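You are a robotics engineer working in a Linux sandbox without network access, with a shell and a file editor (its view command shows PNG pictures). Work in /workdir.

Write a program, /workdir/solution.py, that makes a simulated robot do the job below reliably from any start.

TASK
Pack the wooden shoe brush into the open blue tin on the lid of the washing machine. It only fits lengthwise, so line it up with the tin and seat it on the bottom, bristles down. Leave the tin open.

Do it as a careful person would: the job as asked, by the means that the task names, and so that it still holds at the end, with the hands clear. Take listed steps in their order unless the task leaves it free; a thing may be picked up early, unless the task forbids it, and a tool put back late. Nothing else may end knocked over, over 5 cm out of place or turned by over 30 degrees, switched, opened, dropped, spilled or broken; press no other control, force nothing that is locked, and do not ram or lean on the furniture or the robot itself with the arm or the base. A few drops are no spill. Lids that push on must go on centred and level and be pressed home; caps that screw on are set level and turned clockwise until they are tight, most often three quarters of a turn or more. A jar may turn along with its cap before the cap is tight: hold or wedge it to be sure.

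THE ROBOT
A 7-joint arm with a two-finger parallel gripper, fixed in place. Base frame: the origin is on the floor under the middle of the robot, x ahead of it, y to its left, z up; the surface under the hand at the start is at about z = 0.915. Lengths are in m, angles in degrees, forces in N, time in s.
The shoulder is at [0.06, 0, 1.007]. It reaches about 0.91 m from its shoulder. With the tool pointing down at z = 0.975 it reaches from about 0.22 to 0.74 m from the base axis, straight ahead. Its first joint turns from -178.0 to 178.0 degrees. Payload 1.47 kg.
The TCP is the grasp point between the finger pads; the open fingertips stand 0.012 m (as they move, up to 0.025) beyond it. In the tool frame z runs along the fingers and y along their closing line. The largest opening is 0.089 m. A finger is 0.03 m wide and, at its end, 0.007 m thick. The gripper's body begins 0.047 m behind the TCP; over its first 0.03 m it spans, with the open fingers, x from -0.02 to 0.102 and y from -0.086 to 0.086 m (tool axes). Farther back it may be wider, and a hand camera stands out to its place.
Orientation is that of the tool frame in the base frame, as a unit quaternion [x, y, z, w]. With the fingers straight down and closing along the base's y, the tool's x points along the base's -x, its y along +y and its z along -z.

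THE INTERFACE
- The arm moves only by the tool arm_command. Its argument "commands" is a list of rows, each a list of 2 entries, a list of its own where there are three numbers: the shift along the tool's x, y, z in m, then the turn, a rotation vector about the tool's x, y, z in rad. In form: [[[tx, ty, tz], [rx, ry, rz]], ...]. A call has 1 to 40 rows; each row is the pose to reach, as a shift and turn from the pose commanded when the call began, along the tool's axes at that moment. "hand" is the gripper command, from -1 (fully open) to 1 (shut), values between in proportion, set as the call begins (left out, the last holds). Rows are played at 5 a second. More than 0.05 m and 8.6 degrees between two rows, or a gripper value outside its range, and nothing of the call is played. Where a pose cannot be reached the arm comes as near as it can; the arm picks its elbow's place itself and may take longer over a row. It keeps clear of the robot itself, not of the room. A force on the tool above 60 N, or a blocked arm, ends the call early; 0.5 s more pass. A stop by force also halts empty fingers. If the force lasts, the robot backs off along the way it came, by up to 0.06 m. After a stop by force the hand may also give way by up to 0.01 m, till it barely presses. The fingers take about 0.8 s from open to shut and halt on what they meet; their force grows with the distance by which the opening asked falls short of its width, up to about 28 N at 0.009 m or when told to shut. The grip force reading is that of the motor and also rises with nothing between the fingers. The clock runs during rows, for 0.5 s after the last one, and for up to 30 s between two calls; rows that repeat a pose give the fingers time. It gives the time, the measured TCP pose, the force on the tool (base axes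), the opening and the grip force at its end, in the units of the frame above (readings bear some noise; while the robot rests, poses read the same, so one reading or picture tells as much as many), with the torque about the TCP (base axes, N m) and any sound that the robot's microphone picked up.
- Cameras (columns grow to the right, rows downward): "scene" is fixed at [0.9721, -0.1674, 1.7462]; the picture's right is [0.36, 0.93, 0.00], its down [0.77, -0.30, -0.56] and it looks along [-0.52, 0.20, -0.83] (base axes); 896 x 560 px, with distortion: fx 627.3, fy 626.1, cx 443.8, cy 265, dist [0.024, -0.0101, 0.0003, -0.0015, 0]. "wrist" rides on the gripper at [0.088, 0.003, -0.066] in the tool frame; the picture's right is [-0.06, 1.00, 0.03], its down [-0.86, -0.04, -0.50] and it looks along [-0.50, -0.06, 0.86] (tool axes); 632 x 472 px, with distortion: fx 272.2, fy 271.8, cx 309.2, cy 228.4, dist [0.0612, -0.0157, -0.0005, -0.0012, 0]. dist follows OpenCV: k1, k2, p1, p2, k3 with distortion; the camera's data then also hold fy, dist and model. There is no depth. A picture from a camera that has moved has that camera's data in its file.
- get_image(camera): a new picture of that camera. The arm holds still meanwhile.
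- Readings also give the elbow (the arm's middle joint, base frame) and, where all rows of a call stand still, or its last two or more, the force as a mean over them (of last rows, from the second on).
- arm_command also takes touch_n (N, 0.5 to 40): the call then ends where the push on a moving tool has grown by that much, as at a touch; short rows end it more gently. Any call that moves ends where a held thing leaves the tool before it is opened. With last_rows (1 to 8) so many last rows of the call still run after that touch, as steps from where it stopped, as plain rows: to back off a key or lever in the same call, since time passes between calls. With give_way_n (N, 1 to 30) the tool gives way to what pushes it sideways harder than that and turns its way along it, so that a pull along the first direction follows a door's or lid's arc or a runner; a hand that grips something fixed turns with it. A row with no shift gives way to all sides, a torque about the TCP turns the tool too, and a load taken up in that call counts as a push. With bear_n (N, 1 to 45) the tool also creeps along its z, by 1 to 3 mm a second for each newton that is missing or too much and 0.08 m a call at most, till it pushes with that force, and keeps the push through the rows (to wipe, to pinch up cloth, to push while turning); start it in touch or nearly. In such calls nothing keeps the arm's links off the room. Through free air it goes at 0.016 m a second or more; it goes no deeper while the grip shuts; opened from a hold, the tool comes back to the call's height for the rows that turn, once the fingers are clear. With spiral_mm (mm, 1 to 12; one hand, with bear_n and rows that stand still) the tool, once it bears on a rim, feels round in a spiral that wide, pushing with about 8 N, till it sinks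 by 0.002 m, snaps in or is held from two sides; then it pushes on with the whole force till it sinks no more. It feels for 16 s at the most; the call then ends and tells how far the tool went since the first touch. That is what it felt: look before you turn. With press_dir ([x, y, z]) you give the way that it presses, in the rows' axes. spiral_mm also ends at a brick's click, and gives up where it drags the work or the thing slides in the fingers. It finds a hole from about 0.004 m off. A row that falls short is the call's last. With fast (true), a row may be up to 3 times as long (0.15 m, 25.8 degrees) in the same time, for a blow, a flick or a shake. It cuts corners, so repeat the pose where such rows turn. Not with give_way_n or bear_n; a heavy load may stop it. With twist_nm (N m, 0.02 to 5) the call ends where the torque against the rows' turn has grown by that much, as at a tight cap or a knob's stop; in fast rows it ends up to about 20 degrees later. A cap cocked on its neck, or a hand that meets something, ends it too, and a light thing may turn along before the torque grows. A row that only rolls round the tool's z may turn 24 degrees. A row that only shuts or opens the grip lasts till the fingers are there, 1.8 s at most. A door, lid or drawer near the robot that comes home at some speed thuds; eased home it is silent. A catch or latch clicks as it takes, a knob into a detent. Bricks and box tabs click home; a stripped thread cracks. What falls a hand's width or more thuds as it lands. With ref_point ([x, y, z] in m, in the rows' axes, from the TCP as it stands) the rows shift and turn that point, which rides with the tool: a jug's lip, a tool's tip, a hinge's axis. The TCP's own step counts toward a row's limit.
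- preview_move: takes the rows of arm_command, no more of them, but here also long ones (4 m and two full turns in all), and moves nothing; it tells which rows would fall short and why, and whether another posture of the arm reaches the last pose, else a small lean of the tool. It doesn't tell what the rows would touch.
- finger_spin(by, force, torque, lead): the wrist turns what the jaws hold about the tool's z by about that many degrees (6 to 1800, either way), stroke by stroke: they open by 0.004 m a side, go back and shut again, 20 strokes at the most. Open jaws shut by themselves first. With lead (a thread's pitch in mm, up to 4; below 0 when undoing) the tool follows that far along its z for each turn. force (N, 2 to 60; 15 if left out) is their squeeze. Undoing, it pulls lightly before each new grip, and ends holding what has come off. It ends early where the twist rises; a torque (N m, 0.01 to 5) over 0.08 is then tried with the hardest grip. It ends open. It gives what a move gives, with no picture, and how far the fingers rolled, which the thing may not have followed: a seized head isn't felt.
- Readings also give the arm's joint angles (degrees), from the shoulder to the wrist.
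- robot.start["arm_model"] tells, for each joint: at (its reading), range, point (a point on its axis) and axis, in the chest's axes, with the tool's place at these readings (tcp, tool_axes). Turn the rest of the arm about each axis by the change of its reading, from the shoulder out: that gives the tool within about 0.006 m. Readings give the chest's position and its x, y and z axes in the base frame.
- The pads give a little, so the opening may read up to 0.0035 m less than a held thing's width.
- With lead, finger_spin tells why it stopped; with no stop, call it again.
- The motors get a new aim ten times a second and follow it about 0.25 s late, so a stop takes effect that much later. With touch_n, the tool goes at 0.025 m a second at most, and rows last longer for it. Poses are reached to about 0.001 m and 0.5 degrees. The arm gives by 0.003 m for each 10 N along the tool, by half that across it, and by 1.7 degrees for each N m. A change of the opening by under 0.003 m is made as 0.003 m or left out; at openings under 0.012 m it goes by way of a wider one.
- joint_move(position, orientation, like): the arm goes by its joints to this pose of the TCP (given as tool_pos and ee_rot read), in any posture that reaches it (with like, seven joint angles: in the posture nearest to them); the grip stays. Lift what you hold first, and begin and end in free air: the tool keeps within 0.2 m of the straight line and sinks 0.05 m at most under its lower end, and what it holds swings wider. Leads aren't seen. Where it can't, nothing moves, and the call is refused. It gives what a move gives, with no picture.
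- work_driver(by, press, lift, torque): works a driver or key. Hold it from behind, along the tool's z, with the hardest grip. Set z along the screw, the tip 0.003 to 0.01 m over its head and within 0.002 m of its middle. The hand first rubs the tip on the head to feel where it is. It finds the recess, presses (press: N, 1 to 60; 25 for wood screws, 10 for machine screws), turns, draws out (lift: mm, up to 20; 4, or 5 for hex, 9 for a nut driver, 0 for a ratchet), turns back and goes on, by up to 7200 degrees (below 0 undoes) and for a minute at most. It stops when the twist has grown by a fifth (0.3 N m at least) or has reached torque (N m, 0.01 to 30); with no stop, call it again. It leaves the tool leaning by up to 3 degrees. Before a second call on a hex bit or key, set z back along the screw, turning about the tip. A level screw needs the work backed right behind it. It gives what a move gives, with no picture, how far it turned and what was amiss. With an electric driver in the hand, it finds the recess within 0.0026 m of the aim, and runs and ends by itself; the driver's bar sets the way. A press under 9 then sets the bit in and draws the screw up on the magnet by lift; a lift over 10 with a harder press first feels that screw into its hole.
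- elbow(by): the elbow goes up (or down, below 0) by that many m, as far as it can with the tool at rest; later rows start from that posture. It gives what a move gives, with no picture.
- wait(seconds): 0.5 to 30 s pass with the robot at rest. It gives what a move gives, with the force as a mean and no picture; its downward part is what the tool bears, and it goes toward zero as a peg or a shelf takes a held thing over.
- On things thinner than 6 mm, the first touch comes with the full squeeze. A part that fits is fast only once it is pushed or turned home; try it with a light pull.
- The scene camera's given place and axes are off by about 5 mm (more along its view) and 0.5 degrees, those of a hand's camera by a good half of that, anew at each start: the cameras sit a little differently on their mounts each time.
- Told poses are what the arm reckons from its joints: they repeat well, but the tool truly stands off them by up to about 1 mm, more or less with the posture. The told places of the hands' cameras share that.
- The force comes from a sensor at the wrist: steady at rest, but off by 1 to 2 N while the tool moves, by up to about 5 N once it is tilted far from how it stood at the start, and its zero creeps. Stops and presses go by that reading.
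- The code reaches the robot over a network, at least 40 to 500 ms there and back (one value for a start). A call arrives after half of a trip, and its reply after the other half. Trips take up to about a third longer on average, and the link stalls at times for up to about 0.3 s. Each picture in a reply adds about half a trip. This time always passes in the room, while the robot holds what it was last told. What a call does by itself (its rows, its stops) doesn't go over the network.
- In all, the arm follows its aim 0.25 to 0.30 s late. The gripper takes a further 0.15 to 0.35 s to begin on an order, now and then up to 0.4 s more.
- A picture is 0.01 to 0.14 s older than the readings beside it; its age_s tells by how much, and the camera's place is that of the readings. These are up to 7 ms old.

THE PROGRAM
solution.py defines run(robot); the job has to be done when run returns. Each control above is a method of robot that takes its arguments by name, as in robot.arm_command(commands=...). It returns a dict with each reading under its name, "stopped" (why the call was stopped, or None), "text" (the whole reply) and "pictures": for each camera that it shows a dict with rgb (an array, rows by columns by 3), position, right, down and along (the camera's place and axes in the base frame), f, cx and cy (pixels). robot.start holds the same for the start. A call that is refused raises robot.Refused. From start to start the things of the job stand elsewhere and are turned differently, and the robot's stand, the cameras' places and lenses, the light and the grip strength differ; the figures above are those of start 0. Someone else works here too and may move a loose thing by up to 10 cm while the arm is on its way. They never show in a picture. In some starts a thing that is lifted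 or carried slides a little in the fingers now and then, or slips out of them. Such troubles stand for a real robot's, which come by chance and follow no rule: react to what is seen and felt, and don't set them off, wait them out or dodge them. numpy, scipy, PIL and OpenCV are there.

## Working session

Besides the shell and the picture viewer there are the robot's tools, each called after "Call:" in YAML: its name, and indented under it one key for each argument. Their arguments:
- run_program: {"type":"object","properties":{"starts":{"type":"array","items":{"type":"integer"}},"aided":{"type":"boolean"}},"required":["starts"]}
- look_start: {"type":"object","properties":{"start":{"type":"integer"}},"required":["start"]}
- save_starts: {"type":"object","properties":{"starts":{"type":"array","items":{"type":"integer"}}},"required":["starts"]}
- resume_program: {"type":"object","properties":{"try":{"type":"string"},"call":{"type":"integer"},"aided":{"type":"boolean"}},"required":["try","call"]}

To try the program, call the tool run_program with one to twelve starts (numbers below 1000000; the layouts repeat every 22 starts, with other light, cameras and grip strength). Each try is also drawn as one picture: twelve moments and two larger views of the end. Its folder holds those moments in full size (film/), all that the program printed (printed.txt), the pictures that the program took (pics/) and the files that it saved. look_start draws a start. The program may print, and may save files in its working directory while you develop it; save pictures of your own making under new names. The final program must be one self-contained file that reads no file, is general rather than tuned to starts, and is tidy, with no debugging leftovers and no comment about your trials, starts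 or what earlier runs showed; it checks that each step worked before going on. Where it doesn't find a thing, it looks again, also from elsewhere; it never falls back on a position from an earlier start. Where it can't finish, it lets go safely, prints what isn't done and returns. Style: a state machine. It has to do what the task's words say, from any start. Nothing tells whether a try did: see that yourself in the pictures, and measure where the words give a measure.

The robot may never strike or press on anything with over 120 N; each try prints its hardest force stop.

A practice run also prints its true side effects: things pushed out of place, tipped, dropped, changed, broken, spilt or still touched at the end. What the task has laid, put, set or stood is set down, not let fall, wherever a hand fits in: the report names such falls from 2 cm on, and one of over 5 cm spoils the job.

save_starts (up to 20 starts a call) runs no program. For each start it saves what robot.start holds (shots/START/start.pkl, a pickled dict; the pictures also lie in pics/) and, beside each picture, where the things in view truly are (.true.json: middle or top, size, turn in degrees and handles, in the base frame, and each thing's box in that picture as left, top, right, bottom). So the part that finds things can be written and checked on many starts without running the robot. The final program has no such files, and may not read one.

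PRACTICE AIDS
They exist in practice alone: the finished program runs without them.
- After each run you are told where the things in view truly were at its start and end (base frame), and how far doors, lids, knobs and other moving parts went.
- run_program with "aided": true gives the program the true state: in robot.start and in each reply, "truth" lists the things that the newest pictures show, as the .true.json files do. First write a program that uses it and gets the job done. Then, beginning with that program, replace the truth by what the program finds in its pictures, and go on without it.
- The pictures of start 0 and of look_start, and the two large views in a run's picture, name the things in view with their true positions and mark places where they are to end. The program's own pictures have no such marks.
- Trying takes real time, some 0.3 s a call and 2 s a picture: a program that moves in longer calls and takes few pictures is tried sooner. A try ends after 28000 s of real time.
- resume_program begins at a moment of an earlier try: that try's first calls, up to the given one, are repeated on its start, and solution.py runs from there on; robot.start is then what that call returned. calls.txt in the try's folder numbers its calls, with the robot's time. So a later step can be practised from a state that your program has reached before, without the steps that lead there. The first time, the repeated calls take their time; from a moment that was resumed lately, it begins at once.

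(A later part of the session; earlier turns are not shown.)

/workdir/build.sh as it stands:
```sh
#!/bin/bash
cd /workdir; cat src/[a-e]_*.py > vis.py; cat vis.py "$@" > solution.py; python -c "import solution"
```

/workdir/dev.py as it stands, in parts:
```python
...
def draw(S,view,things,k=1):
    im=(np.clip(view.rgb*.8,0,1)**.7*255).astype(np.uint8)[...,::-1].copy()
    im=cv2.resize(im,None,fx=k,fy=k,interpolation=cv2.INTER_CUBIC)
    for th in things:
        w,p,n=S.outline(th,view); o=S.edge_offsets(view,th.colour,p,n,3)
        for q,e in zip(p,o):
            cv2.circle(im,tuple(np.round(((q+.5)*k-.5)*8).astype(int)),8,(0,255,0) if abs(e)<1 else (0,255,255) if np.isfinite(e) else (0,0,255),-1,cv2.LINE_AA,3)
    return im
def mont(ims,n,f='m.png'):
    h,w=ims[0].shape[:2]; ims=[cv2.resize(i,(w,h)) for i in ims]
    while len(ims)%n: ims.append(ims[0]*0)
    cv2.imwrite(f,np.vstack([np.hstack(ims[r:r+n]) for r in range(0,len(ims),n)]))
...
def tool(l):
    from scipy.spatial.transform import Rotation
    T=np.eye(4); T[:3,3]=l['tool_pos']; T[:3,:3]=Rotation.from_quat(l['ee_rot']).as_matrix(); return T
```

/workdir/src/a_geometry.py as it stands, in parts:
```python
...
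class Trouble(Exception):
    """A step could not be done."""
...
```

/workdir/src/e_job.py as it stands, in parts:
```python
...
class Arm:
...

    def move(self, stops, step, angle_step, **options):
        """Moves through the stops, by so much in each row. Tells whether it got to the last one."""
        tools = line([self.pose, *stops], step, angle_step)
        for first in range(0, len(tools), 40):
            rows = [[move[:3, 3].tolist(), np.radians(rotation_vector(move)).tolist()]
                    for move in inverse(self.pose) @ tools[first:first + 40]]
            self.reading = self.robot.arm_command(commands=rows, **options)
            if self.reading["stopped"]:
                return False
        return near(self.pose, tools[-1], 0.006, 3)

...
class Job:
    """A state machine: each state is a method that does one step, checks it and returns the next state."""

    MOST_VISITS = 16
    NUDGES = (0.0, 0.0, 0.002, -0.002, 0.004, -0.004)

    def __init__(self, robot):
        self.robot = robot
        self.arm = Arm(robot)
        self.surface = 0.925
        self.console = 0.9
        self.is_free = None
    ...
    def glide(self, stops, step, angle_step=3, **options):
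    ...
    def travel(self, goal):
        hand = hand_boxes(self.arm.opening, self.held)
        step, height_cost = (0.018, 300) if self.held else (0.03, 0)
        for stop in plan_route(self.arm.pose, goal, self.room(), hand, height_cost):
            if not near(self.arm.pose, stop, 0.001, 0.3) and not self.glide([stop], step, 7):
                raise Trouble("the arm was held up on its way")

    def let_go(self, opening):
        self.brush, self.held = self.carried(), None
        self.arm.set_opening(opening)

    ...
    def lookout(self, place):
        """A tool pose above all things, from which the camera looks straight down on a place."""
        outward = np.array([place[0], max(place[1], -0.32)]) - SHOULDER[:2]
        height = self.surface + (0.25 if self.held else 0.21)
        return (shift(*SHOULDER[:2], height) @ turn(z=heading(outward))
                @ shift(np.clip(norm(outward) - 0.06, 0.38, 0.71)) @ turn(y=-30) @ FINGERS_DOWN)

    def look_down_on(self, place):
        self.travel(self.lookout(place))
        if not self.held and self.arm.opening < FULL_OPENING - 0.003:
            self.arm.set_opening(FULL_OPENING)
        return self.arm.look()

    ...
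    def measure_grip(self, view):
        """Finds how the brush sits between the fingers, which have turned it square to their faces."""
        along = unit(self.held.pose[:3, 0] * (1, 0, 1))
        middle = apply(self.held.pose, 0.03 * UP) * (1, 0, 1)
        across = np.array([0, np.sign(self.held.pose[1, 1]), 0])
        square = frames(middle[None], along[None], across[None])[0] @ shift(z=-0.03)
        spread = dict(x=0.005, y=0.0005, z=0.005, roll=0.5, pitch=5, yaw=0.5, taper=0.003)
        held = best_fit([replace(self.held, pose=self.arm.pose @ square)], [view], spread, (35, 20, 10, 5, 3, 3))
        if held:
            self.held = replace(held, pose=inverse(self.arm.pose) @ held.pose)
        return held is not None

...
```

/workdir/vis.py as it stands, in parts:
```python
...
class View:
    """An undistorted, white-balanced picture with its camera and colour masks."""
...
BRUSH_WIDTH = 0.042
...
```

Call:
run_program:
  starts: [0,13,18]
  aided: true

```text
start 0: the program ran to its end; ended at 55 s after 27 calls; force stops 0; side effects: the hand isn't clear of shoe brush; picture: runs/006_start0/film.png
truly, at the start (base frame, m): shoe brush middle [0.786, -0.002, 0.949], turned 153.0 degrees; laces tin top [0.466, -0.113, 0.931], turned 138.0 degrees
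truly, at the end (base frame, m): shoe brush middle [0.462, -0.116, 0.953], turned 139.0 degrees; laces tin top [0.467, -0.113, 0.931], turned 138.0 degrees; laces tin middle [0.467, -0.113, 0.959], turned 138.0 degrees; laces tin lid middle [0.425, -0.16, 1.036], turned to 110.0 degrees (shut 0.0, open 110.0); washer lid middle [0.669, -0.061, 0.924], turned to -0.0 degrees (shut 0.0, open 100.0); open polish tin middle [0.757, -0.259, 0.936], turned -1.0 degrees
truly, parts that move: laces tin lid turns from 0 (shut) to 110 (open) degrees: 110 at the start, 110 to 110 on the way, 110 at the end; washer lid turns from 0 (shut) to 100 (open) degrees: -0 at the start, -0 to -0 on the way, -0 at the end; lint bin lid turns from 0 (shut) to 88 (open) degrees: -0 at the start, -0 to -0 on the way, -0 at the end; washer temperature knob turns from 0 (shut) to 120 (open) degrees: 0 at the start, 0 to 0 on the way, 0 at the end; washer cycle dial turns from 0 (shut) to 275 (open) degrees: 0 at the start, 0 to 0 on the way, 0 at the end; dryer timer dial turns from 0 (shut) to 280 (open) degrees: -0 at the start, -0 to -0 on the way, -0 at the end
Traceback (most recent call last):
  File "solution.py", line 1042, in run
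    j.run()
    ~~~~~^^
  File "solution.py", line 752, in run
    state = state()
  File "solution.py", line 1030, in g
    try: return f(s)
                ~^^^
  File "solution.py", line 879, in release
    self.back_out_of_tin()
    ^^^^^^^^^^^^^^^^^^^^
AttributeError: 'Job' object has no attribute 'back_out_of_tin'

prepare find_tin find_brush approach grasp lift carry align insert release !AttributeError t=55

start 13: the program ran to its end; ended at 214 s after 135 calls; force stops 0; side effects: none; picture: runs/006_start13/film.png
truly, at the start (base frame, m): shoe brush middle [0.896, -0.113, 0.94], turned -12.0 degrees; laces tin top [0.523, -0.284, 0.922], turned -57.0 degrees; lint bin lid middle [0.194, -0.476, 1.187], turned to -0.0 degrees (shut 0.0, open 88.0); laces tin lid middle [0.575, -0.25, 1.027], turned to 110.0 degrees (shut 0.0, open 110.0); laces tin middle [0.523, -0.284, 0.95], turned -57.0 degrees
truly, at the end (base frame, m): shoe brush middle [0.576, -0.061, 0.941], turned -59.0 degrees; laces tin top [0.523, -0.284, 0.922], turned -57.0 degrees; laces tin lid middle [0.575, -0.25, 1.027], turned to 110.0 degrees (shut 0.0, open 110.0); washer lid middle [0.696, -0.098, 0.915], turned to -0.0 degrees (shut 0.0, open 100.0); laces tin middle [0.523, -0.284, 0.95], turned -57.0 degrees; open polish tin middle [0.735, -0.2, 0.927], turned -3.0 degrees
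truly, parts that move: lint bin lid turns from 0 (shut) to 88 (open) degrees: -0 at the start, -0 to -0 on the way, -0 at the end; laces tin lid turns from 0 (shut) to 110 (open) degrees: 110 at the start, 110 to 110 on the way, 110 at the end; washer lid turns from 0 (shut) to 100 (open) degrees: -0 at the start, -0 to -0 on the way, -0 at the end; washer cycle dial turns from 0 (shut) to 275 (open) degrees: 0 at the start, 0 to 0 on the way, 0 at the end; washer load size knob turns from 0 (shut) to 120 (open) degrees: 60 at the start, 60 to 60 on the way, 60 at the end; washer start button slides from 0 (shut) to 4 (open) mm: -0 at the start, -0 to -0 on the way, -0 at the end; washer temperature knob turns from 0 (shut) to 120 (open) degrees: 0 at the start, 0 to 0 on the way, 0 at the end
Not done: the brush is not known to be seated in the tin, because the step 'find_brush' keeps failing.
prepare find_tin find_brush approach grasp lift carry park !Slipped recover find_tin find_brush approach grasp lift carry !Slipped recover find_tin find_brush approach grasp lift carry !Slipped recover find_tin find_brush approach find_brush approach grasp find_brush approach find_brush approach find_brush approach find_brush approach find_brush approach find_brush approach find_brush approach find_brush approach find_brush approach find_brush approach find_brush approach t=214

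start 18: the program ran to its end; ended at 75 s after 41 calls; force stops 0; side effects: the hand isn't clear of shoe brush; picture: runs/006_start18/film.png
truly, at the start (base frame, m): shoe brush middle [0.899, 0.036, 0.956], turned -47.0 degrees; laces tin lid middle [0.588, -0.205, 1.043], turned to 110.0 degrees (shut 0.0, open 110.0); laces tin middle [0.603, -0.145, 0.966], turned 165.0 degrees
truly, at the end (base frame, m): shoe brush middle [0.602, -0.149, 0.96], turned -14.0 degrees; laces tin middle [0.603, -0.145, 0.966], turned 165.0 degrees; laces tin lid middle [0.588, -0.205, 1.043], turned to 110.0 degrees (shut 0.0, open 110.0); washer lid middle [0.693, -0.102, 0.931], turned to -0.0 degrees (shut 0.0, open 100.0); open polish tin middle [0.788, -0.082, 0.943], turned -4.0 degrees; washer cycle dial middle [0.997, -0.146, 1.015], turned to 0.0 degrees (shut 0.0, open 275.0); washer start button middle [1.0, -0.261, 1.026], slid to -0.0 (shut 0.0, open 0.004); washer load size knob middle [1.015, 0.003, 1.033], turned to 60.0 degrees (shut 0.0, open 120.0)
truly, parts that move: laces tin lid turns from 0 (shut) to 110 (open) degrees: 110 at the start, 110 to 110 on the way, 110 at the end; washer lid turns from 0 (shut) to 100 (open) degrees: -0 at the start, -0 to -0 on the way, -0 at the end; washer load size knob turns from 0 (shut) to 120 (open) degrees: 60 at the start, 60 to 60 on the way, 60 at the end; washer temperature knob turns from 0 (shut) to 120 (open) degrees: 0 at the start, 0 to 0 on the way, 0 at the end; washer cycle dial turns from 0 (shut) to 275 (open) degrees: 0 at the start, 0 to 0 on the way, 0 at the end; washer start button slides from 0 (shut) to 4 (open) mm: -0 at the start, -0 to -0 on the way, -0 at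 the end
Traceback (most recent call last):
  File "solution.py", line 1042, in run
    j.run()
    ~~~~~^^
  File "solution.py", line 752, in run
    state = state()
  File "solution.py", line 1030, in g
    try: return f(s)
                ~^^^
  File "solution.py", line 879, in release
    self.back_out_of_tin()
    ^^^^^^^^^^^^^^^^^^^^
AttributeError: 'Job' object has no attribute 'back_out_of_tin'

prepare find_tin find_brush approach grasp lift carry park approach grasp lift carry align insert release !AttributeError t=75
```

```bash
cd /workdir && grep -v "fit Tin" runs/006_start13/log.txt | cut -c1-290 | sed -n 1,150p | sed 's/ F \[[^]]*\]//; s/  s tin:.*//; s/ s tin:.*//'
```

```text
STATE prepare
   1 t1 2r {'hand': -1.0} [0.2135 -0.3283 1.2281 yaw 180.0 tilt 0.0] w 0.0887 j [-65, -14, 0, 88, 0, 106, 115]   brush:[0.896, -0.113] z0.92 y-12.0 t0
   2 pic scene  brush:[0.896, -0.113] z0.92 y-12.0 t0
     fit Brush [0.8856 -0.1023 0.9248 yaw 167.4 tilt 0.0] sup 0.94 cov 0.90 {'scale': 1.0, 'taper': -0.0005}
   3 pic wrist  brush:[0.896, -0.113] z0.92 y-12.0 t0
     fit Fingertips [0.2107 -0.3246 1.2289 yaw 179.8 tilt 0.2] sup 1.00 cov 0.82 {'opening': 0.0887}
   4 t5 0r  [0.4402 0.0003 1.1952 yaw -0.0 tilt 30.0] w 0.0887 j [0, -39, 0, 125, 0, 64, 0]   brush:[0.896, -0.113] z0.92 y-12.0 t0
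  => tin [0.5188 -0.2665 0.9242 yaw -57.3 tilt 0.0] brush [0.8856 -0.1023 0.9248 yaw 167.4 tilt 0.0] 
STATE find_tin
   5 t9 10r  [0.4693 -0.2856 1.1355 yaw -34.7 tilt 30.1] w 0.0887 j [-17, -19, -15, 119, -8, 49, 5]   brush:[0.896, -0.113] z0.92 y-12.0 t0
   6 pic wrist  brush:[0.896, -0.113] z0.92 y-12.0 t0
   7 t12 4r  [0.4637 -0.1740 1.1348 yaw -23.5 tilt 30.0] w 0.0887 j [-12, -30, -8, 129, -7, 51, 6]   brush:[0.896, -0.113] z0.92 y-12.0 t0
   8 pic wrist  brush:[0.896, -0.113] z0.92 y-12.0 t0
  => tin [0.5224 -0.2855 0.9194 yaw -56.9 tilt 0.0] brush [0.8856 -0.1023 0.9248 yaw 167.4 tilt 0.0] 
STATE find_brush
   9 t16 11r  [0.7647 -0.0859 1.1302 yaw -7.4 tilt 29.9] w 0.0887 j [-5, 26, -3, 68, 2, 57, -1]   brush:[0.896, -0.113] z0.92 y-12.0 t0
   10 pic wrist  brush:[0.896, -0.113] z0.92 y-12.0 t0
     fit Brush [0.8959 -0.1143 0.9197 yaw -12.2 tilt 0.0] sup 1.00 cov 0.95 {'scale': 1.0, 'taper': 0.0017}
     fit Brush [0.7128 -0.2067 0.9194 yaw 14.6 tilt 0.0] sup 0.19 cov 0.51 {'scale': 1.0, 'taper': 0.0011}
  => tin [0.5224 -0.2855 0.9194 yaw -56.9 tilt 0.0] brush [0.8959 -0.1143 0.9197 yaw -12.2 tilt 0.0] 
STATE approach
   11 t18 5r  [0.8415 -0.1024 1.0148 yaw -11.6 tilt 34.9] w 0.0887 j [-4, 42, -5, 64, 0, 40, 5]   brush:[0.896, -0.113] z0.92 y-12.0 t0
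   12 t20 2r {'hand': -1.0} [0.8414 -0.1023 1.0138 yaw -11.7 tilt 35.0] w 0.0887 j [-4, 42, -5, 64, 0, 39, 5]   brush:[0.896, -0.113] z0.92 y-12.0 t0
   13 pic wrist  brush:[0.896, -0.113] z0.92 y-12.0 t0
     fit Brush [0.8961 -0.1135 0.9200 yaw -12.3 tilt 0.0] sup 1.00 cov 0.97 {'scale': 1.0, 'taper': 0.0031}
  => tin [0.5224 -0.2855 0.9194 yaw -56.9 tilt 0.0] brush [0.8961 -0.1135 0.9200 yaw -12.3 tilt 0.0] 
STATE grasp
   14 t25 15r {'touch_n': 4} [0.8754 -0.1093 0.9663 yaw -12.1 tilt 35.0] w 0.0887 j [-5, 54, -5, 50, 1, 41, 6]   brush:[0.896, -0.113] z0.92 y-12.0 t0
   15 pic wrist  brush:[0.896, -0.113] z0.92 y-12.0 t0
     fit Brush [0.8956 -0.1130 0.9200 yaw -12.3 tilt 0.0] sup 0.90 cov 0.97 {'scale': 1.0, 'taper': 0.0033}
   16 t28 2r {'hand': 1.0} [0.8755 -0.1094 0.9654 yaw -12.3 tilt 34.9] w 0.0419 j [-5, 54, -5, 50, 0, 41, 6]   brush:[0.896, -0.113] z0.92 y-12.0 t1
  => tin [0.5224 -0.2855 0.9194 yaw -56.9 tilt 0.0] held [-0.0092 -0.0009 0.0489 yaw -0.2 tilt 34.9] carried [0.8956 -0.1130 0.9200 yaw -12.3 tilt 0.0]
STATE lift
   17 t30 6r  [0.8751 -0.1095 1.0006 yaw -12.4 tilt 34.9] w 0.0419 j [-5, 55, -5, 44, 1, 47, 6]   brush:[0.896, -0.113] z0.955 y-12.0 t1
   18 pic wrist  brush:[0.896, -0.113] z0.955 y-12.0 t1
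     fit Brush [0.8947 -0.1137 0.9551 yaw -12.4 tilt 1.0] sup 0.69 cov 0.97 {'scale': 1.0, 'taper': 0.0031}
  => tin [0.5224 -0.2855 0.9194 yaw -56.9 tilt 0.0] held [-0.0096 -0.0002 0.0488 yaw -0.0 tilt 35.9] carried [0.8947 -0.1137 0.9551 yaw -12.4 tilt 1.0]
STATE carry
  => tin [0.5224 -0.2855 0.9194 yaw -56.9 tilt 0.0] held [-0.0096 -0.0002 0.0488 yaw -0.0 tilt 35.9] carried [0.8947 -0.1137 0.9551 yaw -12.4 tilt 1.0]
STATE park
   19 t34 12r  [0.6818 -0.0492 0.9991 yaw -30.3 tilt 36.1] w 0.0268 j [22, 11, -25, 113, -26, 28, 49] stopped in row 12: the held thing left the tool; the commanded pose is  brush:[0.708, -0.06] z0.92 y-29.0 t0
   20 t35 2r {'hand': 1.0} [0.6820 -0.0494 0.9991 yaw -30.3 tilt 36.1] w 0.0 j [22, 11, -25, 113, -26, 28, 49]   brush:[0.708, -0.06] z0.92 y-29.0 t0
  EXC Slipped()
  => tin [0.5224 -0.2855 0.9194 yaw -56.9 tilt 0.0] brush [0.7003 -0.0597 0.9540 yaw -30.1 tilt 0.3] 
STATE recover
   21 t38 11r {'touch_n': 8} [0.6819 -0.0492 1.0491 yaw -30.3 tilt 36.1] w 0.0 j [22, 8, -24, 108, -24, 35, 46]   brush:[0.708, -0.06] z0.92 y-29.0 t0
  => tin [0.5224 -0.2855 0.9194 yaw -56.9 tilt 0.0] brush [0.7003 -0.0597 0.9540 yaw -30.1 tilt 0.3] 
STATE find_tin
   22 t40 8r  [0.5576 -0.2015 1.1297 yaw -34.7 tilt 30.0] w 0.0 j [14, -12, -30, 112, -19, 51, 26]   brush:[0.708, -0.06] z0.92 y-29.0 t0
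   23 t42 4r  [0.4734 -0.2854 1.1286 yaw -34.5 tilt 30.0] w 0.0 j [10, -23, -38, 119, -22, 50, 16]   brush:[0.708, -0.06] z0.92 y-29.0 t0
   24 t44 2r {'hand': -1.0} [0.4731 -0.2856 1.1293 yaw -34.6 tilt 29.9] w 0.0887 j [10, -23, -38, 119, -22, 51, 16]   brush:[0.708, -0.06] z0.92 y-29.0 t0
   25 pic wrist  brush:[0.708, -0.06] z0.92 y-29.0 t0
   26 t46 4r  [0.4686 -0.1895 1.1290 yaw -24.9 tilt 30.1] w 0.0887 j [11, -32, -28, 127, -24, 53, 18]   brush:[0.708, -0.06] z0.92 y-29.0 t0
   27 pic wrist  brush:[0.708, -0.06] z0.92 y-29.0 t0
  => tin [0.5228 -0.2857 0.9195 yaw -56.9 tilt 0.0] brush [0.7003 -0.0597 0.9540 yaw -30.1 tilt 0.3] 
STATE find_brush
   28 t49 8r  [0.6408 -0.0546 1.1318 yaw -5.5 tilt 30.0] w 0.0887 j [25, -2, -30, 104, -2, 48, 1]   brush:[0.708, -0.06] z0.92 y-29.0 t0
   29 pic wrist  brush:[0.708, -0.06] z0.92 y-29.0 t0
     fit Brush [0.7081 -0.0612 0.9198 yaw 150.5 tilt 0.0] sup 1.00 cov 0.94 {'scale': 1.0, 'taper': -0.002}
     fit Brush [0.7275 -0.1666 0.9195 yaw 85.4 tilt 0.0] sup 0.13 cov 0.29 {'scale': 1.0, 'taper': -0.0001}
  => tin [0.5228 -0.2857 0.9195 yaw -56.9 tilt 0.0] brush [0.7081 -0.0612 0.9198 yaw 150.5 tilt 0.0] 
STATE approach
   30 t52 6r  [0.7079 -0.0613 1.0268 yaw -29.5 tilt 0.3] w 0.0887 j [8, 45, -31, 47, 22, 93, 16]   brush:[0.708, -0.06] z0.92 y-29.0 t0
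   31 t53 2r {'hand': -1.0} [0.7077 -0.0608 1.0275 yaw -29.4 tilt 0.2] w 0.0887 j [9, 44, -31, 47, 22, 93, 16]   brush:[0.708, -0.06] z0.92 y-29.0 t0
   32 pic wrist  brush:[0.708, -0.06] z0.92 y-29.0 t0
     fit Brush [0.7069 -0.0603 0.9195 yaw 150.8 tilt 0.0] sup 0.97 cov 0.96 {'scale': 1.0, 'taper': -0.0033}
  => tin [0.5228 -0.2857 0.9195 yaw -56.9 tilt 0.0] brush [0.7069 -0.0603 0.9195 yaw 150.8 tilt 0.0] 
STATE grasp
   33 t57 15r {'touch_n': 4} [0.7076 -0.0598 0.9673 yaw -29.3 tilt 0.3] w 0.0887 j [13, 42, -31, 62, 21, 81, 14]   brush:[0.708, -0.06] z0.92 y-29.0 t0
   34 pic wrist  brush:[0.708, -0.06] z0.92 y-29.0 t0
     fit Brush [0.7067 -0.0598 0.9200 yaw 150.7 tilt 0.0] sup 0.91 cov 0.97 {'scale': 1.0, 'taper': -0.0029}
   35 t60 2r {'hand': 1.0} [0.7076 -0.0601 0.9675 yaw -29.4 tilt 0.2] w 0.0419 j [12, 42, -31, 62, 21, 81, 14]   brush:[0.708, -0.06] z0.92 y-29.0 t0
  => tin [0.5228 -0.2857 0.9195 yaw -56.9 tilt 0.0] held [-0.0008 0.0002 0.0475 yaw 179.9 tilt 0.2] carried [0.7067 -0.0598 0.9200 yaw 150.7 tilt 0.0]
STATE lift
   36 t62 6r  [0.7078 -0.0607 1.0030 yaw -29.4 tilt 0.2] w 0.0419 j [10, 43, -31, 54, 20, 88, 15]   brush:[0.708, -0.06] z0.955 y-29.0 t0
   37 pic wrist  brush:[0.708, -0.06] z0.955 y-29.0 t0
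     fit Brush [0.7078 -0.0606 0.9554 yaw 150.6 tilt 0.6] sup 0.78 cov 0.97 {'scale': 1.0, 'taper': -0.0041}
  => tin [0.5228 -0.2857 0.9195 yaw -56.9 tilt 0.0] held [-0.0000 0.0001 0.0476 yaw 180.0 tilt 0.7] carried [0.7078 -0.0606 0.9554 yaw 150.6 tilt 0.6]
STATE carry
   38 t65 7r  [0.6348 0.0101 1.0019 yaw -29.3 tilt 0.1] w 0.0212 j [27, 22, -33, 86, 12, 75, 22] stopped in row 6: the held thing left the tool; the commanded pose is   brush:[0.666, -0.021] z0.92 y-35.0 t0
   39 t66 2r {'hand': 1.0} [0.6349 0.0102 1.0021 yaw -29.2 tilt 0.2] w 0.0 j [27, 22, -33, 86, 12, 76, 22]   brush:[0.666, -0.021] z0.92 y-35.0 t0
  EXC Slipped()
  => tin [0.5228 -0.2857 0.9195 yaw -56.9 tilt 0.0] brush [0.6349 0.0102 0.9545 yaw 150.8 tilt 0.8] 
STATE recover
   40 t68 10r {'touch_n': 8} [0.6347 0.0102 1.0493 yaw -29.2 tilt 0.2] w 0.0 j [26, 22, -33, 78, 12, 83, 23]   brush:[0.666, -0.021] z0.92 y-35.0 t0
  => tin [0.5228 -0.2857 0.9195 yaw -56.9 tilt 0.0] brush [0.6349 0.0102 0.9545 yaw 150.8 tilt 0.8] 
STATE find_tin
   41 t70 5r  [0.5492 -0.0745 1.0738 yaw -29.2 tilt 0.2] w 0.0 j [26, 4, -36, 96, 2, 81, 19]   brush:[0.666, -0.021] z0.92 y-35.0 t0
   42 t73 8r  [0.4738 -0.2863 1.1309 yaw -35.0 tilt 30.1] w 0.0 j [16, -24, -41, 118, -25, 52, 18]   brush:[0.666, -0.021] z0.92 y-35.0 t0
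   43 t74 1r  [0.4737 -0.2851 1.1297 yaw -34.4 tilt 29.7] w 0.0 j [16, -24, -41, 118, -25, 52, 18]   brush:[0.666, -0.021] z0.92 y-35.0 t0
   44 t76 2r {'hand': -1.0} [0.4736 -0.2851 1.1297 yaw -34.4 tilt 29.7] w 0.0887 j [16, -24, -41, 118, -25, 52, 18]   brush:[0.666, -0.021] z0.92 y-35.0 t0
   45 pic wrist  brush:[0.666, -0.021] z0.92 y-35.0 t0
   46 t78 4r  [0.4684 -0.1907 1.1288 yaw -24.7 tilt 30.3] w 0.0887 j [17, -34, -32, 127, -28, 54, 20]   brush:[0.666, -0.021] z0.92 y-35.0 t0
   47 pic wrist  brush:[0.666, -0.021] z0.92 y-35.0 t0
  => tin [0.5226 -0.2857 0.9189 yaw -56.9 tilt 0.0] brush [0.6349 0.0102 0.9545 yaw 150.8 tilt 0.8] 
STATE find_brush
   48 t81 8r  [0.5761 0.0091 1.1299 yaw 0.7 tilt 30.1] w 0.0887 j [35, -17, -30, 117, -14, 48, 10]   brush:[0.666, -0.021] z0.92 y-35.0 t0
   49 pic wrist  brush:[0.666, -0.021] z0.92 y-35.0 t0
     fit Brush [0.6658 -0.0232 0.9192 yaw 144.7 tilt 0.0] sup 0.99 cov 0.94 {'scale': 1.0, 'taper': -0.0021}
     fit Brush [0.7247 -0.2210 0.9189 yaw 74.6 tilt 0.0] sup 0.23 cov 0.21 {'scale': 1.0, 'taper': 0.0002}
  => tin [0.5226 -0.2857 0.9189 yaw -56.9 tilt 0.0] brush [0.6658 -0.0232 0.9192 yaw 144.7 tilt 0.0] 
STATE approach
   50 t84 7r  [0.6646 -0.0230 1.0266 yaw -35.1 tilt 0.1] w 0.0887 j [22, 31, -36, 70, 18, 84, 23]   brush:[0.666, -0.021] z0.92 y-35.0 t0
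   51 t86 2r {'hand': -1.0} [0.6646 -0.0228 1.0271 yaw -35.0 tilt 0.1] w 0.0887 j [22, 31, -36, 71, 18, 84, 23]   brush:[0.666, -0.021] z0.92 y-35.0 t0
   52 pic wrist  brush:[0.666, -0.021] z0.92 y-35.0 t0
     fit Brush [0.6652 -0.0217 0.9198 yaw 144.8 tilt 0.0] sup 0.92 cov 0.96 {'scale': 1.0, 'taper': -0.0032}
  => tin [0.5226 -0.2857 0.9189 yaw -56.9 tilt 0.0] brush [0.6652 -0.0217 0.9198 yaw 144.8 tilt 0.0] 
STATE grasp
   53 t90 15r {'touch_n': 4} [0.6656 -0.0218 0.9675 yaw -35.0 tilt 0.1] w 0.0887 j [25, 32, -37, 80, 19, 75, 22]   brush:[0.666, -0.021] z0.92 y-35.0 t0
   54 pic wrist  brush:[0.666, -0.021] z0.92 y-35.0 t0
     fit Brush [0.6648 -0.0209 0.9199 yaw 144.7 tilt 0.0] sup 0.89 cov 0.97 {'scale': 1.0, 'taper': -0.0025}
   55 t93 2r {'hand': 1.0} [0.6658 -0.0221 0.9683 yaw -35.3 tilt 0.2] w 0.0419 j [25, 32, -37, 80, 19, 75, 22]   brush:[0.666, -0.022] z0.92 y-35.0 t0
  => tin [0.5226 -0.2857 0.9189 yaw -56.9 tilt 0.0] held [-0.0014 -0.0003 0.0484 yaw -180.0 tilt 0.2] carried [0.6648 -0.0209 0.9199 yaw 144.7 tilt 0.0]
STATE lift
   56 t95 6r  [0.6652 -0.0215 1.0028 yaw -35.3 tilt 0.1] w 0.0419 j [24, 31, -37, 75, 18, 80, 23]   brush:[0.665, -0.021] z0.951 y-35.0 t0
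   57 pic wrist  brush:[0.665, -0.021] z0.951 y-35.0 t0
     fit Brush [0.6652 -0.0217 0.9513 yaw 144.4 tilt 0.6] sup 0.78 cov 0.97 {'scale': 1.0, 'taper': -0.0042}
  => tin [0.5226 -0.2857 0.9189 yaw -56.9 tilt 0.0] held [0.0002 0.0001 0.0515 yaw -179.7 tilt 0.7] carried [0.6652 -0.0217 0.9513 yaw 144.4 tilt 0.6]
STATE carry
   58 t97 8r  [0.5882 -0.0213 1.0350 yaw -35.4 tilt 0.2] w 0.02 j [33, 12, -40, 94, 8, 77, 27] stopped in row 6: the held thing left the tool; the commanded pose is   brush:[0.576, -0.061] z0.92 y-59.0 t90
   59 t98 2r {'hand': 1.0} [0.5883 -0.0216 1.0351 yaw -35.4 tilt 0.2] w 0.0 j [33, 12, -40, 94, 8, 77, 27]   brush:[0.576, -0.061] z0.92 y-59.0 t90
  EXC Slipped()
  => tin [0.5226 -0.2857 0.9189 yaw -56.9 tilt 0.0] brush [0.5885 -0.0218 0.9836 yaw 144.3 tilt 0.8] 
STATE recover
   60 t100 3r {'touch_n': 8} [0.5882 -0.0217 1.0485 yaw -35.4 tilt 0.2] w 0.0 j [32, 12, -39, 92, 8, 79, 28]   brush:[0.576, -0.061] z0.92 y-59.0 t90
  => tin [0.5226 -0.2857 0.9189 yaw -56.9 tilt 0.0] brush [0.5885 -0.0218 0.9836 yaw 144.3 tilt 0.8] 
STATE find_tin
   61 t102 5r  [0.5032 -0.1066 1.0734 yaw -35.4 tilt 0.3] w 0.0 j [30, -6, -41, 105, -4, 80, 25]   brush:[0.576, -0.061] z0.92 y-59.0 t90
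   62 t104 7r  [0.4734 -0.2852 1.1292 yaw -34.8 tilt 29.8] w 0.0 j [20, -26, -45, 118, -29, 53, 20]   brush:[0.576, -0.061] z0.92 y-59.0 t90
   63 t106 2r {'hand': -1.0} [0.4734 -0.2852 1.1291 yaw -34.7 tilt 29.9] w 0.0887 j [20, -26, -45, 118, -29, 53, 21]   brush:[0.576, -0.061] z0.92 y-59.0 t90
   64 pic wrist  brush:[0.576, -0.061] z0.92 y-59.0 t90
   65 t108 4r  [0.4671 -0.1906 1.1295 yaw -25.0 tilt 29.9] w 0.0887 j [21, -35, -35, 127, -30, 56, 23]   brush:[0.576, -0.061] z0.92 y-59.0 t90
   66 pic wrist  brush:[0.576, -0.061] z0.92 y-59.0 t90
  => tin [0.5226 -0.2857 0.9195 yaw -56.9 tilt 0.0] brush [0.5885 -0.0218 0.9836 yaw 144.3 tilt 0.8] 
STATE find_brush
   67 t111 7r  [0.5290 -0.0192 1.1298 yaw -2.0 tilt 30.1] w 0.0887 j [36, -28, -30, 124, -22, 52, 16]   brush:[0.576, -0.061] z0.92 y-59.0 t90
   68 pic wrist  brush:[0.576, -0.061] z0.92 y-59.0 t90
     fit Brush [0.5772 -0.0618 0.9195 yaw 121.0 tilt 0.0] sup 0.44 cov 0.82 {'scale': 1.0, 'taper': 0.0}
     fit Brush [0.7550 -0.2043 0.9195 yaw 164.2 tilt 0.0] sup 0.21 cov 0.29 {'scale': 1.0, 'taper': -0.0002}
  => tin [0.5226 -0.2857 0.9195 yaw -56.9 tilt 0.0] brush [0.5772 -0.0618 0.9195 yaw 121.0 tilt 0.0] 
STATE approach
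   69 t114 10r  [0.5775 -0.0618 1.0275 yaw -59.1 tilt 0.1] w 0.0887 j [29, 10, -39, 97, 7, 75, 47]   brush:[0.576, -0.061] z0.92 y-59.0 t90
   70 t116 2r {'hand': -1.0} [0.5773 -0.0614 1.0274 yaw -59.1 tilt 0.1] w 0.0887 j [29, 10, -39, 97, 7, 75, 47]   brush:[0.576, -0.061] z0.92 y-59.0 t90
   71 pic wrist  brush:[0.576, -0.061] z0.92 y-59.0 t90
     fit Brush [0.5763 -0.0608 0.9194 yaw 120.4 tilt 0.0] sup 0.39 cov 0.88 {'scale': 1.0, 'taper': 0.0003}
  => tin [0.5226 -0.2857 0.9195 yaw -56.9 tilt 0.0] brush [0.5772 -0.0618 0.9195 yaw 121.0 tilt 0.0] 
STATE find_brush
   72 t118 9r  [0.5167 -0.0556 1.1302 yaw -6.6 tilt 30.2] w 0.0887 j [34, -32, -32, 126, -26, 53, 19]   brush:[0.576, -0.061] z0.92 y-59.0 t90
   73 pic wrist  brush:[0.576, -0.061] z0.92 y-59.0 t90
     fit Brush [0.5769 -0.0616 0.9194 yaw 120.9 tilt 0.0] sup 0.42 cov 0.79 {'scale': 1.0, 'taper': 0.0002}
```

```bash
cd /workdir && cat >> dev.py <<'E'
def views(run):
    import vis as S
    out={}
    for n,pics,pose,off,truth,things,surf in pickle.load(open(f'runs/{run}/views.pkl','rb')):
        (c,p),=pics.items()
        th={k:v and (S.Tin if k=='tin' else S.Brush)(**v) for k,v in things.items()}
        out[n]=dict(pic=p,cam=c,pose=pose,off=pose[:3,:3]@off if c=='wrist' else np.zeros(3),truth=truth,surface=surf,**th)
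    return out
def V(d):
    import vis as S
    return S.View(d['pic'],d['off'])
E
python - <<'E'
import vis as S
from dev import *
d=views('006_start13'); print(list(d))
mont([draw(S,V(d[n]),[]) for n in (68,71,78,57)],2)
E
grep -v "fit " runs/006_start18/log.txt | cut -c1-250 | sed 's/ F \[[^]]*\]//; s/ s tin:/ T/' | sed -n 14,200p | grep -v " pic \|=>"
```

```text
[2, 3, 6, 8, 10, 13, 15, 18, 25, 27, 29, 32, 34, 37, 45, 47, 49, 52, 54, 57, 64, 66, 68, 71, 73, 76, 78, 81, 84, 86, 89, 91, 94, 96, 99, 101, 104, 106, 109, 111, 114, 116, 119, 121, 124, 126, 129, 131, 134]
   9 t14 9r  [0.7701 0.0293 1.1452 yaw 2.4 tilt 30.0] w 0.0889 j [2, 27, 1, 64, -1, 60, 0]   brush:[0.899, 0.036] z0.936 y-47.0 t0 T[0.603, -0.145] z0.936 y165.0 t0
STATE approach
   11 t17 6r  [0.8539 0.0553 1.0278 yaw -32.5 tilt 40.5] w 0.0889 j [16, 44, -14, 61, -13, 40, 46]   brush:[0.899, 0.036] z0.936 y-47.0 t0 T[0.603, -0.145] z0.936 y165.0 t0
   12 t18 2r {'hand': -1.0} [0.8539 0.0556 1.0253 yaw -32.4 tilt 40.3] w 0.0889 j [16, 44, -14, 61, -13, 40, 46]   brush:[0.899, 0.036] z0.936 y-47.0 t0 T[0.603, -0.145] z0.936 y165.0 t0
STATE grasp
   14 t23 15r {'touch_n': 4} [0.8893 0.0412 0.9820 yaw -31.9 tilt 40.3] w 0.0889 j [12, 56, -12, 46, -11, 42, 43]   brush:[0.899, 0.036] z0.936 y-47.0 t0 T[0.603, -0.145] z0.936 y165.0 t0
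   16 t26 2r {'hand': 1.0} [0.8893 0.0415 0.9834 yaw -32.0 tilt 40.5] w 0.0448 j [12, 56, -12, 47, -11, 42, 43]   brush:[0.904, 0.034] z0.936 y-31.0 t0 T[0.603, -0.145] z0.936 y165.0 t0
STATE lift
   17 t28 6r  [0.8838 0.0401 1.0168 yaw -32.0 tilt 40.4] w 0.0444 j [11, 54, -12, 45, -11, 45, 42]   brush:[0.899, 0.033] z0.969 y-30.0 t1 T[0.603, -0.145] z0.936 y165.0 t0
STATE carry
STATE park
   19 t32 12r  [0.6836 0.0313 1.0128 yaw -28.5 tilt 46.0] w 0.0444 j [39, 10, -33, 114, -49, 28, 75]   brush:[0.699, 0.02] z0.96 y-32.0 t8 T[0.603, -0.145] z0.936 y165.0 t0
   21 t37 23r {'touch_n': 3} [0.6825 0.0307 0.9827 yaw -28.8 tilt 49.0] w 0.0423 j [40, 12, -36, 116, -61, 23, 88] stopped in row 19: the force on the tool changed by as much as was ask  brush:[0.699, 0.02] z0.936 y-29.0 t2 T[
   22 t38 2r {'hand': 1.0} [0.6825 0.0308 0.9829 yaw -28.2 tilt 48.9] w 0.0423 j [40, 12, -35, 116, -60, 23, 87]   brush:[0.699, 0.02] z0.936 y-29.0 t2 T[0.603, -0.145] z0.936 y165.0 t0
   23 t40 2r {'hand': -0.48} [0.6825 0.0308 0.9829 yaw -28.2 tilt 48.9] w 0.0665 j [40, 12, -35, 116, -60, 23, 87]   brush:[0.699, 0.021] z0.936 y-29.0 t0 T[0.603, -0.145] z0.936 y165.0 t0
   24 t42 7r  [0.6432 0.0530 1.0216 yaw -28.2 tilt 48.9] w 0.0665 j [44, 2, -33, 121, -62, 33, 87]   brush:[0.699, 0.021] z0.936 y-29.0 t0 T[0.603, -0.145] z0.936 y165.0 t0
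STATE approach
   25 t45 7r  [0.6998 0.0204 1.0495 yaw -29.9 tilt 0.4] w 0.0665 j [13, 41, -24, 46, 15, 95, 26]   brush:[0.699, 0.021] z0.936 y-29.0 t0 T[0.603, -0.145] z0.936 y165.0 t0
   26 t47 2r {'hand': -1.0} [0.6997 0.0202 1.0497 yaw -29.9 tilt 0.5] w 0.0889 j [13, 41, -24, 46, 15, 95, 26]   brush:[0.699, 0.021] z0.936 y-29.0 t0 T[0.603, -0.145] z0.936 y165.0 t0
STATE grasp
   28 t51 16r {'touch_n': 4} [0.6995 0.0221 0.9869 yaw -29.4 tilt 0.2] w 0.0889 j [16, 37, -24, 64, 14, 81, 24]   brush:[0.699, 0.021] z0.936 y-29.0 t0 T[0.603, -0.145] z0.936 y165.0 t0
   30 t54 2r {'hand': 1.0} [0.6994 0.0219 0.9869 yaw -29.4 tilt 0.1] w 0.042 j [16, 37, -24, 64, 14, 81, 24]   brush:[0.699, 0.021] z0.936 y-29.0 t0 T[0.603, -0.145] z0.936 y165.0 t0
STATE lift
   31 t57 6r  [0.7000 0.0216 1.0216 yaw -29.4 tilt 0.2] w 0.042 j [15, 38, -23, 56, 14, 88, 25]   brush:[0.7, 0.021] z0.97 y-29.0 t0 T[0.603, -0.145] z0.936 y165.0 t0
STATE carry
   33 t60 8r  [0.6157 -0.0627 1.0721 yaw -29.4 tilt 0.3] w 0.042 j [15, 19, -27, 78, 8, 86, 18]   brush:[0.615, -0.063] z1.021 y-29.0 t0 T[0.603, -0.145] z0.936 y165.0 t0
   34 t62 5r  [0.6053 -0.1396 1.0681 yaw -15.0 tilt 3.4] w 0.042 j [8, 20, -27, 78, 5, 85, -3]   brush:[0.604, -0.142] z1.016 y-15.0 t3 T[0.603, -0.145] z0.936 y165.0 t0
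   35 t63 1r  [0.6053 -0.1397 1.0686 yaw -14.5 tilt 3.4] w 0.042 j [8, 20, -27, 78, 5, 85, -4]   brush:[0.604, -0.142] z1.016 y-15.0 t3 T[0.603, -0.145] z0.936 y165.0 t0
STATE align
STATE insert
   37 t64 1r  [0.6059 -0.1394 1.0675 yaw -14.0 tilt 3.9] w 0.042 j [7, 21, -27, 75, 6, 87, -4]   brush:[0.604, -0.141] z1.014 y-14.0 t4 T[0.603, -0.145] z0.936 y165.0 t0
   38 t72 35r {'touch_n': 3} [0.6048 -0.1433 0.9941 yaw -14.2 tilt 11.6] w 0.042 j [15, 21, -30, 89, -1, 74, 0] stopped in row 33: the force on the tool changed by as much as was ask  brush:[0.602, -0.149] z0.939 y-14.0 t12 T[
   39 t73 2r {'hand': 1.0} [0.6048 -0.1432 0.9941 yaw -14.2 tilt 11.6] w 0.042 j [15, 21, -30, 89, -1, 74, 0]   brush:[0.602, -0.149] z0.939 y-14.0 t12 T[0.603, -0.145] z0.936 y165.0 t0
STATE release
   41 t75 2r {'hand': -0.06} [0.6049 -0.1432 0.9941 yaw -14.2 tilt 11.6] w 0.0473 j [15, 21, -30, 89, -1, 74, 0]   brush:[0.602, -0.149] z0.94 y-14.0 t0 T[0.603, -0.145] z0.936 y165.0 t0
  EXC AttributeError("'Job' object has no attribute 'back_out_of_tin'")
```

View /workdir/m.png

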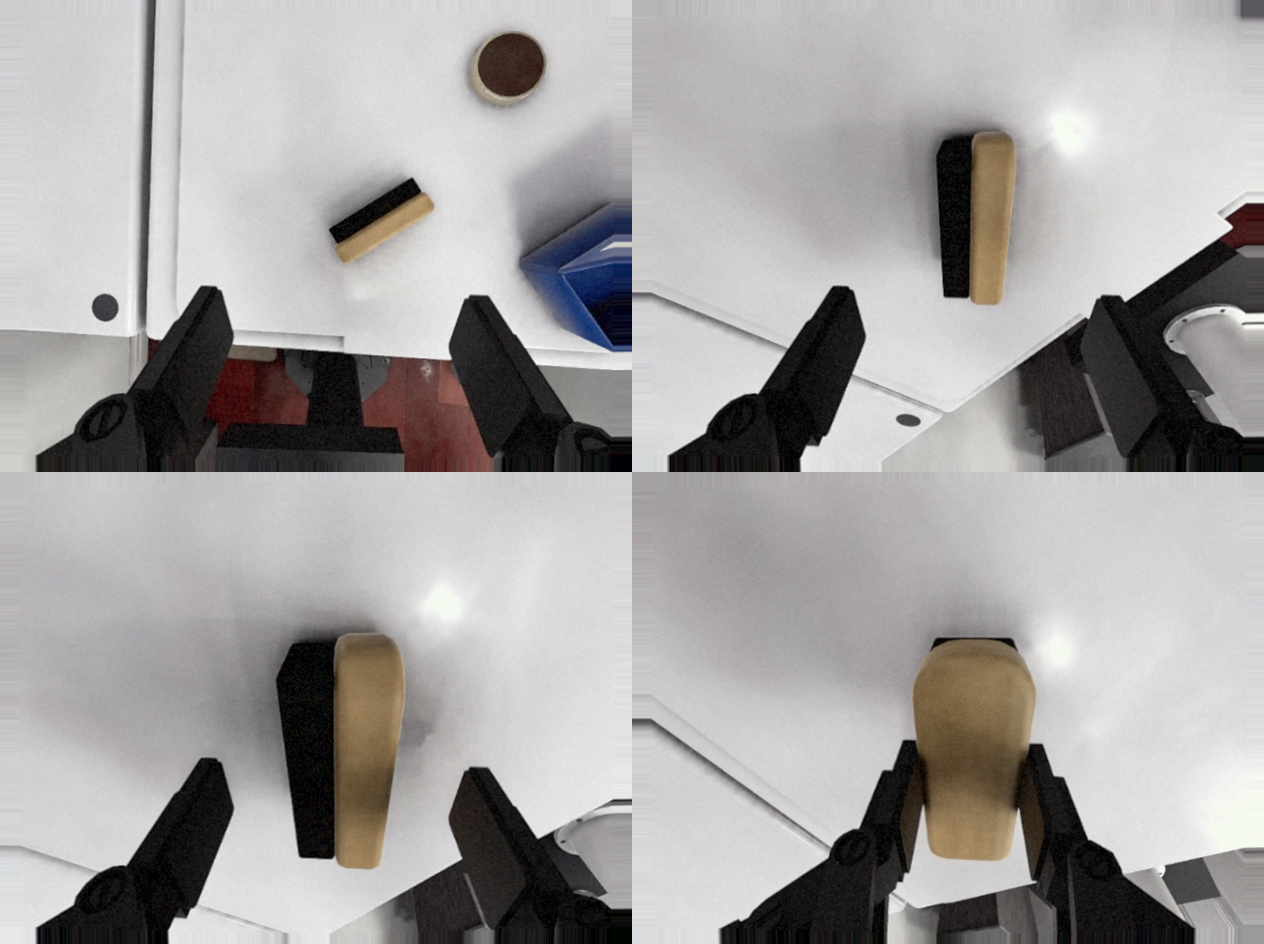

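```bash
cd /workdir && python - <<'E'
p='src/e_job.py'; s=open(p).read()
s=s.replace('''    def let_go(self, opening):''','''    def back_out_of_tin(self):
        way_out = [tool for tool in self.path[::-1] if tool[2, 3] > self.arm.pose[2, 3] + 0.005]
        if way_out and not self.glide(way_out, 0.005):
            raise Trouble("the hand was held up in the tin")

    def let_go(self, opening):''')
s=s.replace('''    def move(self, stops''','''    def straighten_elbow(self):
        """Brings the elbow back up where it has drifted to one side."""
        if abs(self.reading["joint angles"][2]) > 15:
            with suppress(self.robot.Refused):
                self.reading = self.robot.elbow(by=0.1)

    def move(self, stops''')
s=s.replace('''        self.travel(self.lookout(place))
        if not''','''        self.travel(self.lookout(place))
        self.arm.straighten_elbow()
        if not''')
s=s.replace('''        spread = dict(x=0.005, y=0.0005, z=0.005, roll=0.5, pitch=5, yaw=0.5, taper=0.003)
''','''        askew = 0.5 if self.arm.opening < BRUSH_WIDTH + 0.0005 else 6
        spread = dict(x=0.005, y=0.001 * askew, z=0.005, roll=askew, pitch=5, yaw=askew, taper=0.001)
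''')
s=s.replace("MOST_VISITS = 16","MOST_VISITS = 8")
open(p,'w').write(s)
E
cat > lg.sh <<'E'
#!/bin/bash
# compact log: lg.sh run
grep -v "fit " /workdir/runs/$1/log.txt | sed 's/ F \[[^]]*\]//; s/ s tin:/ T/; s/stopped in row [0-9]*: the force on the tool changed by as much as was as[ked]*/TOUCH/; s/: the held thing left the tool; the commanded pose is/ SLIP/' | grep -v " pic \|=>" | cut -c1-230
E
chmod +x lg.sh; ./build.sh hook.py
```

```text
(no output)
```

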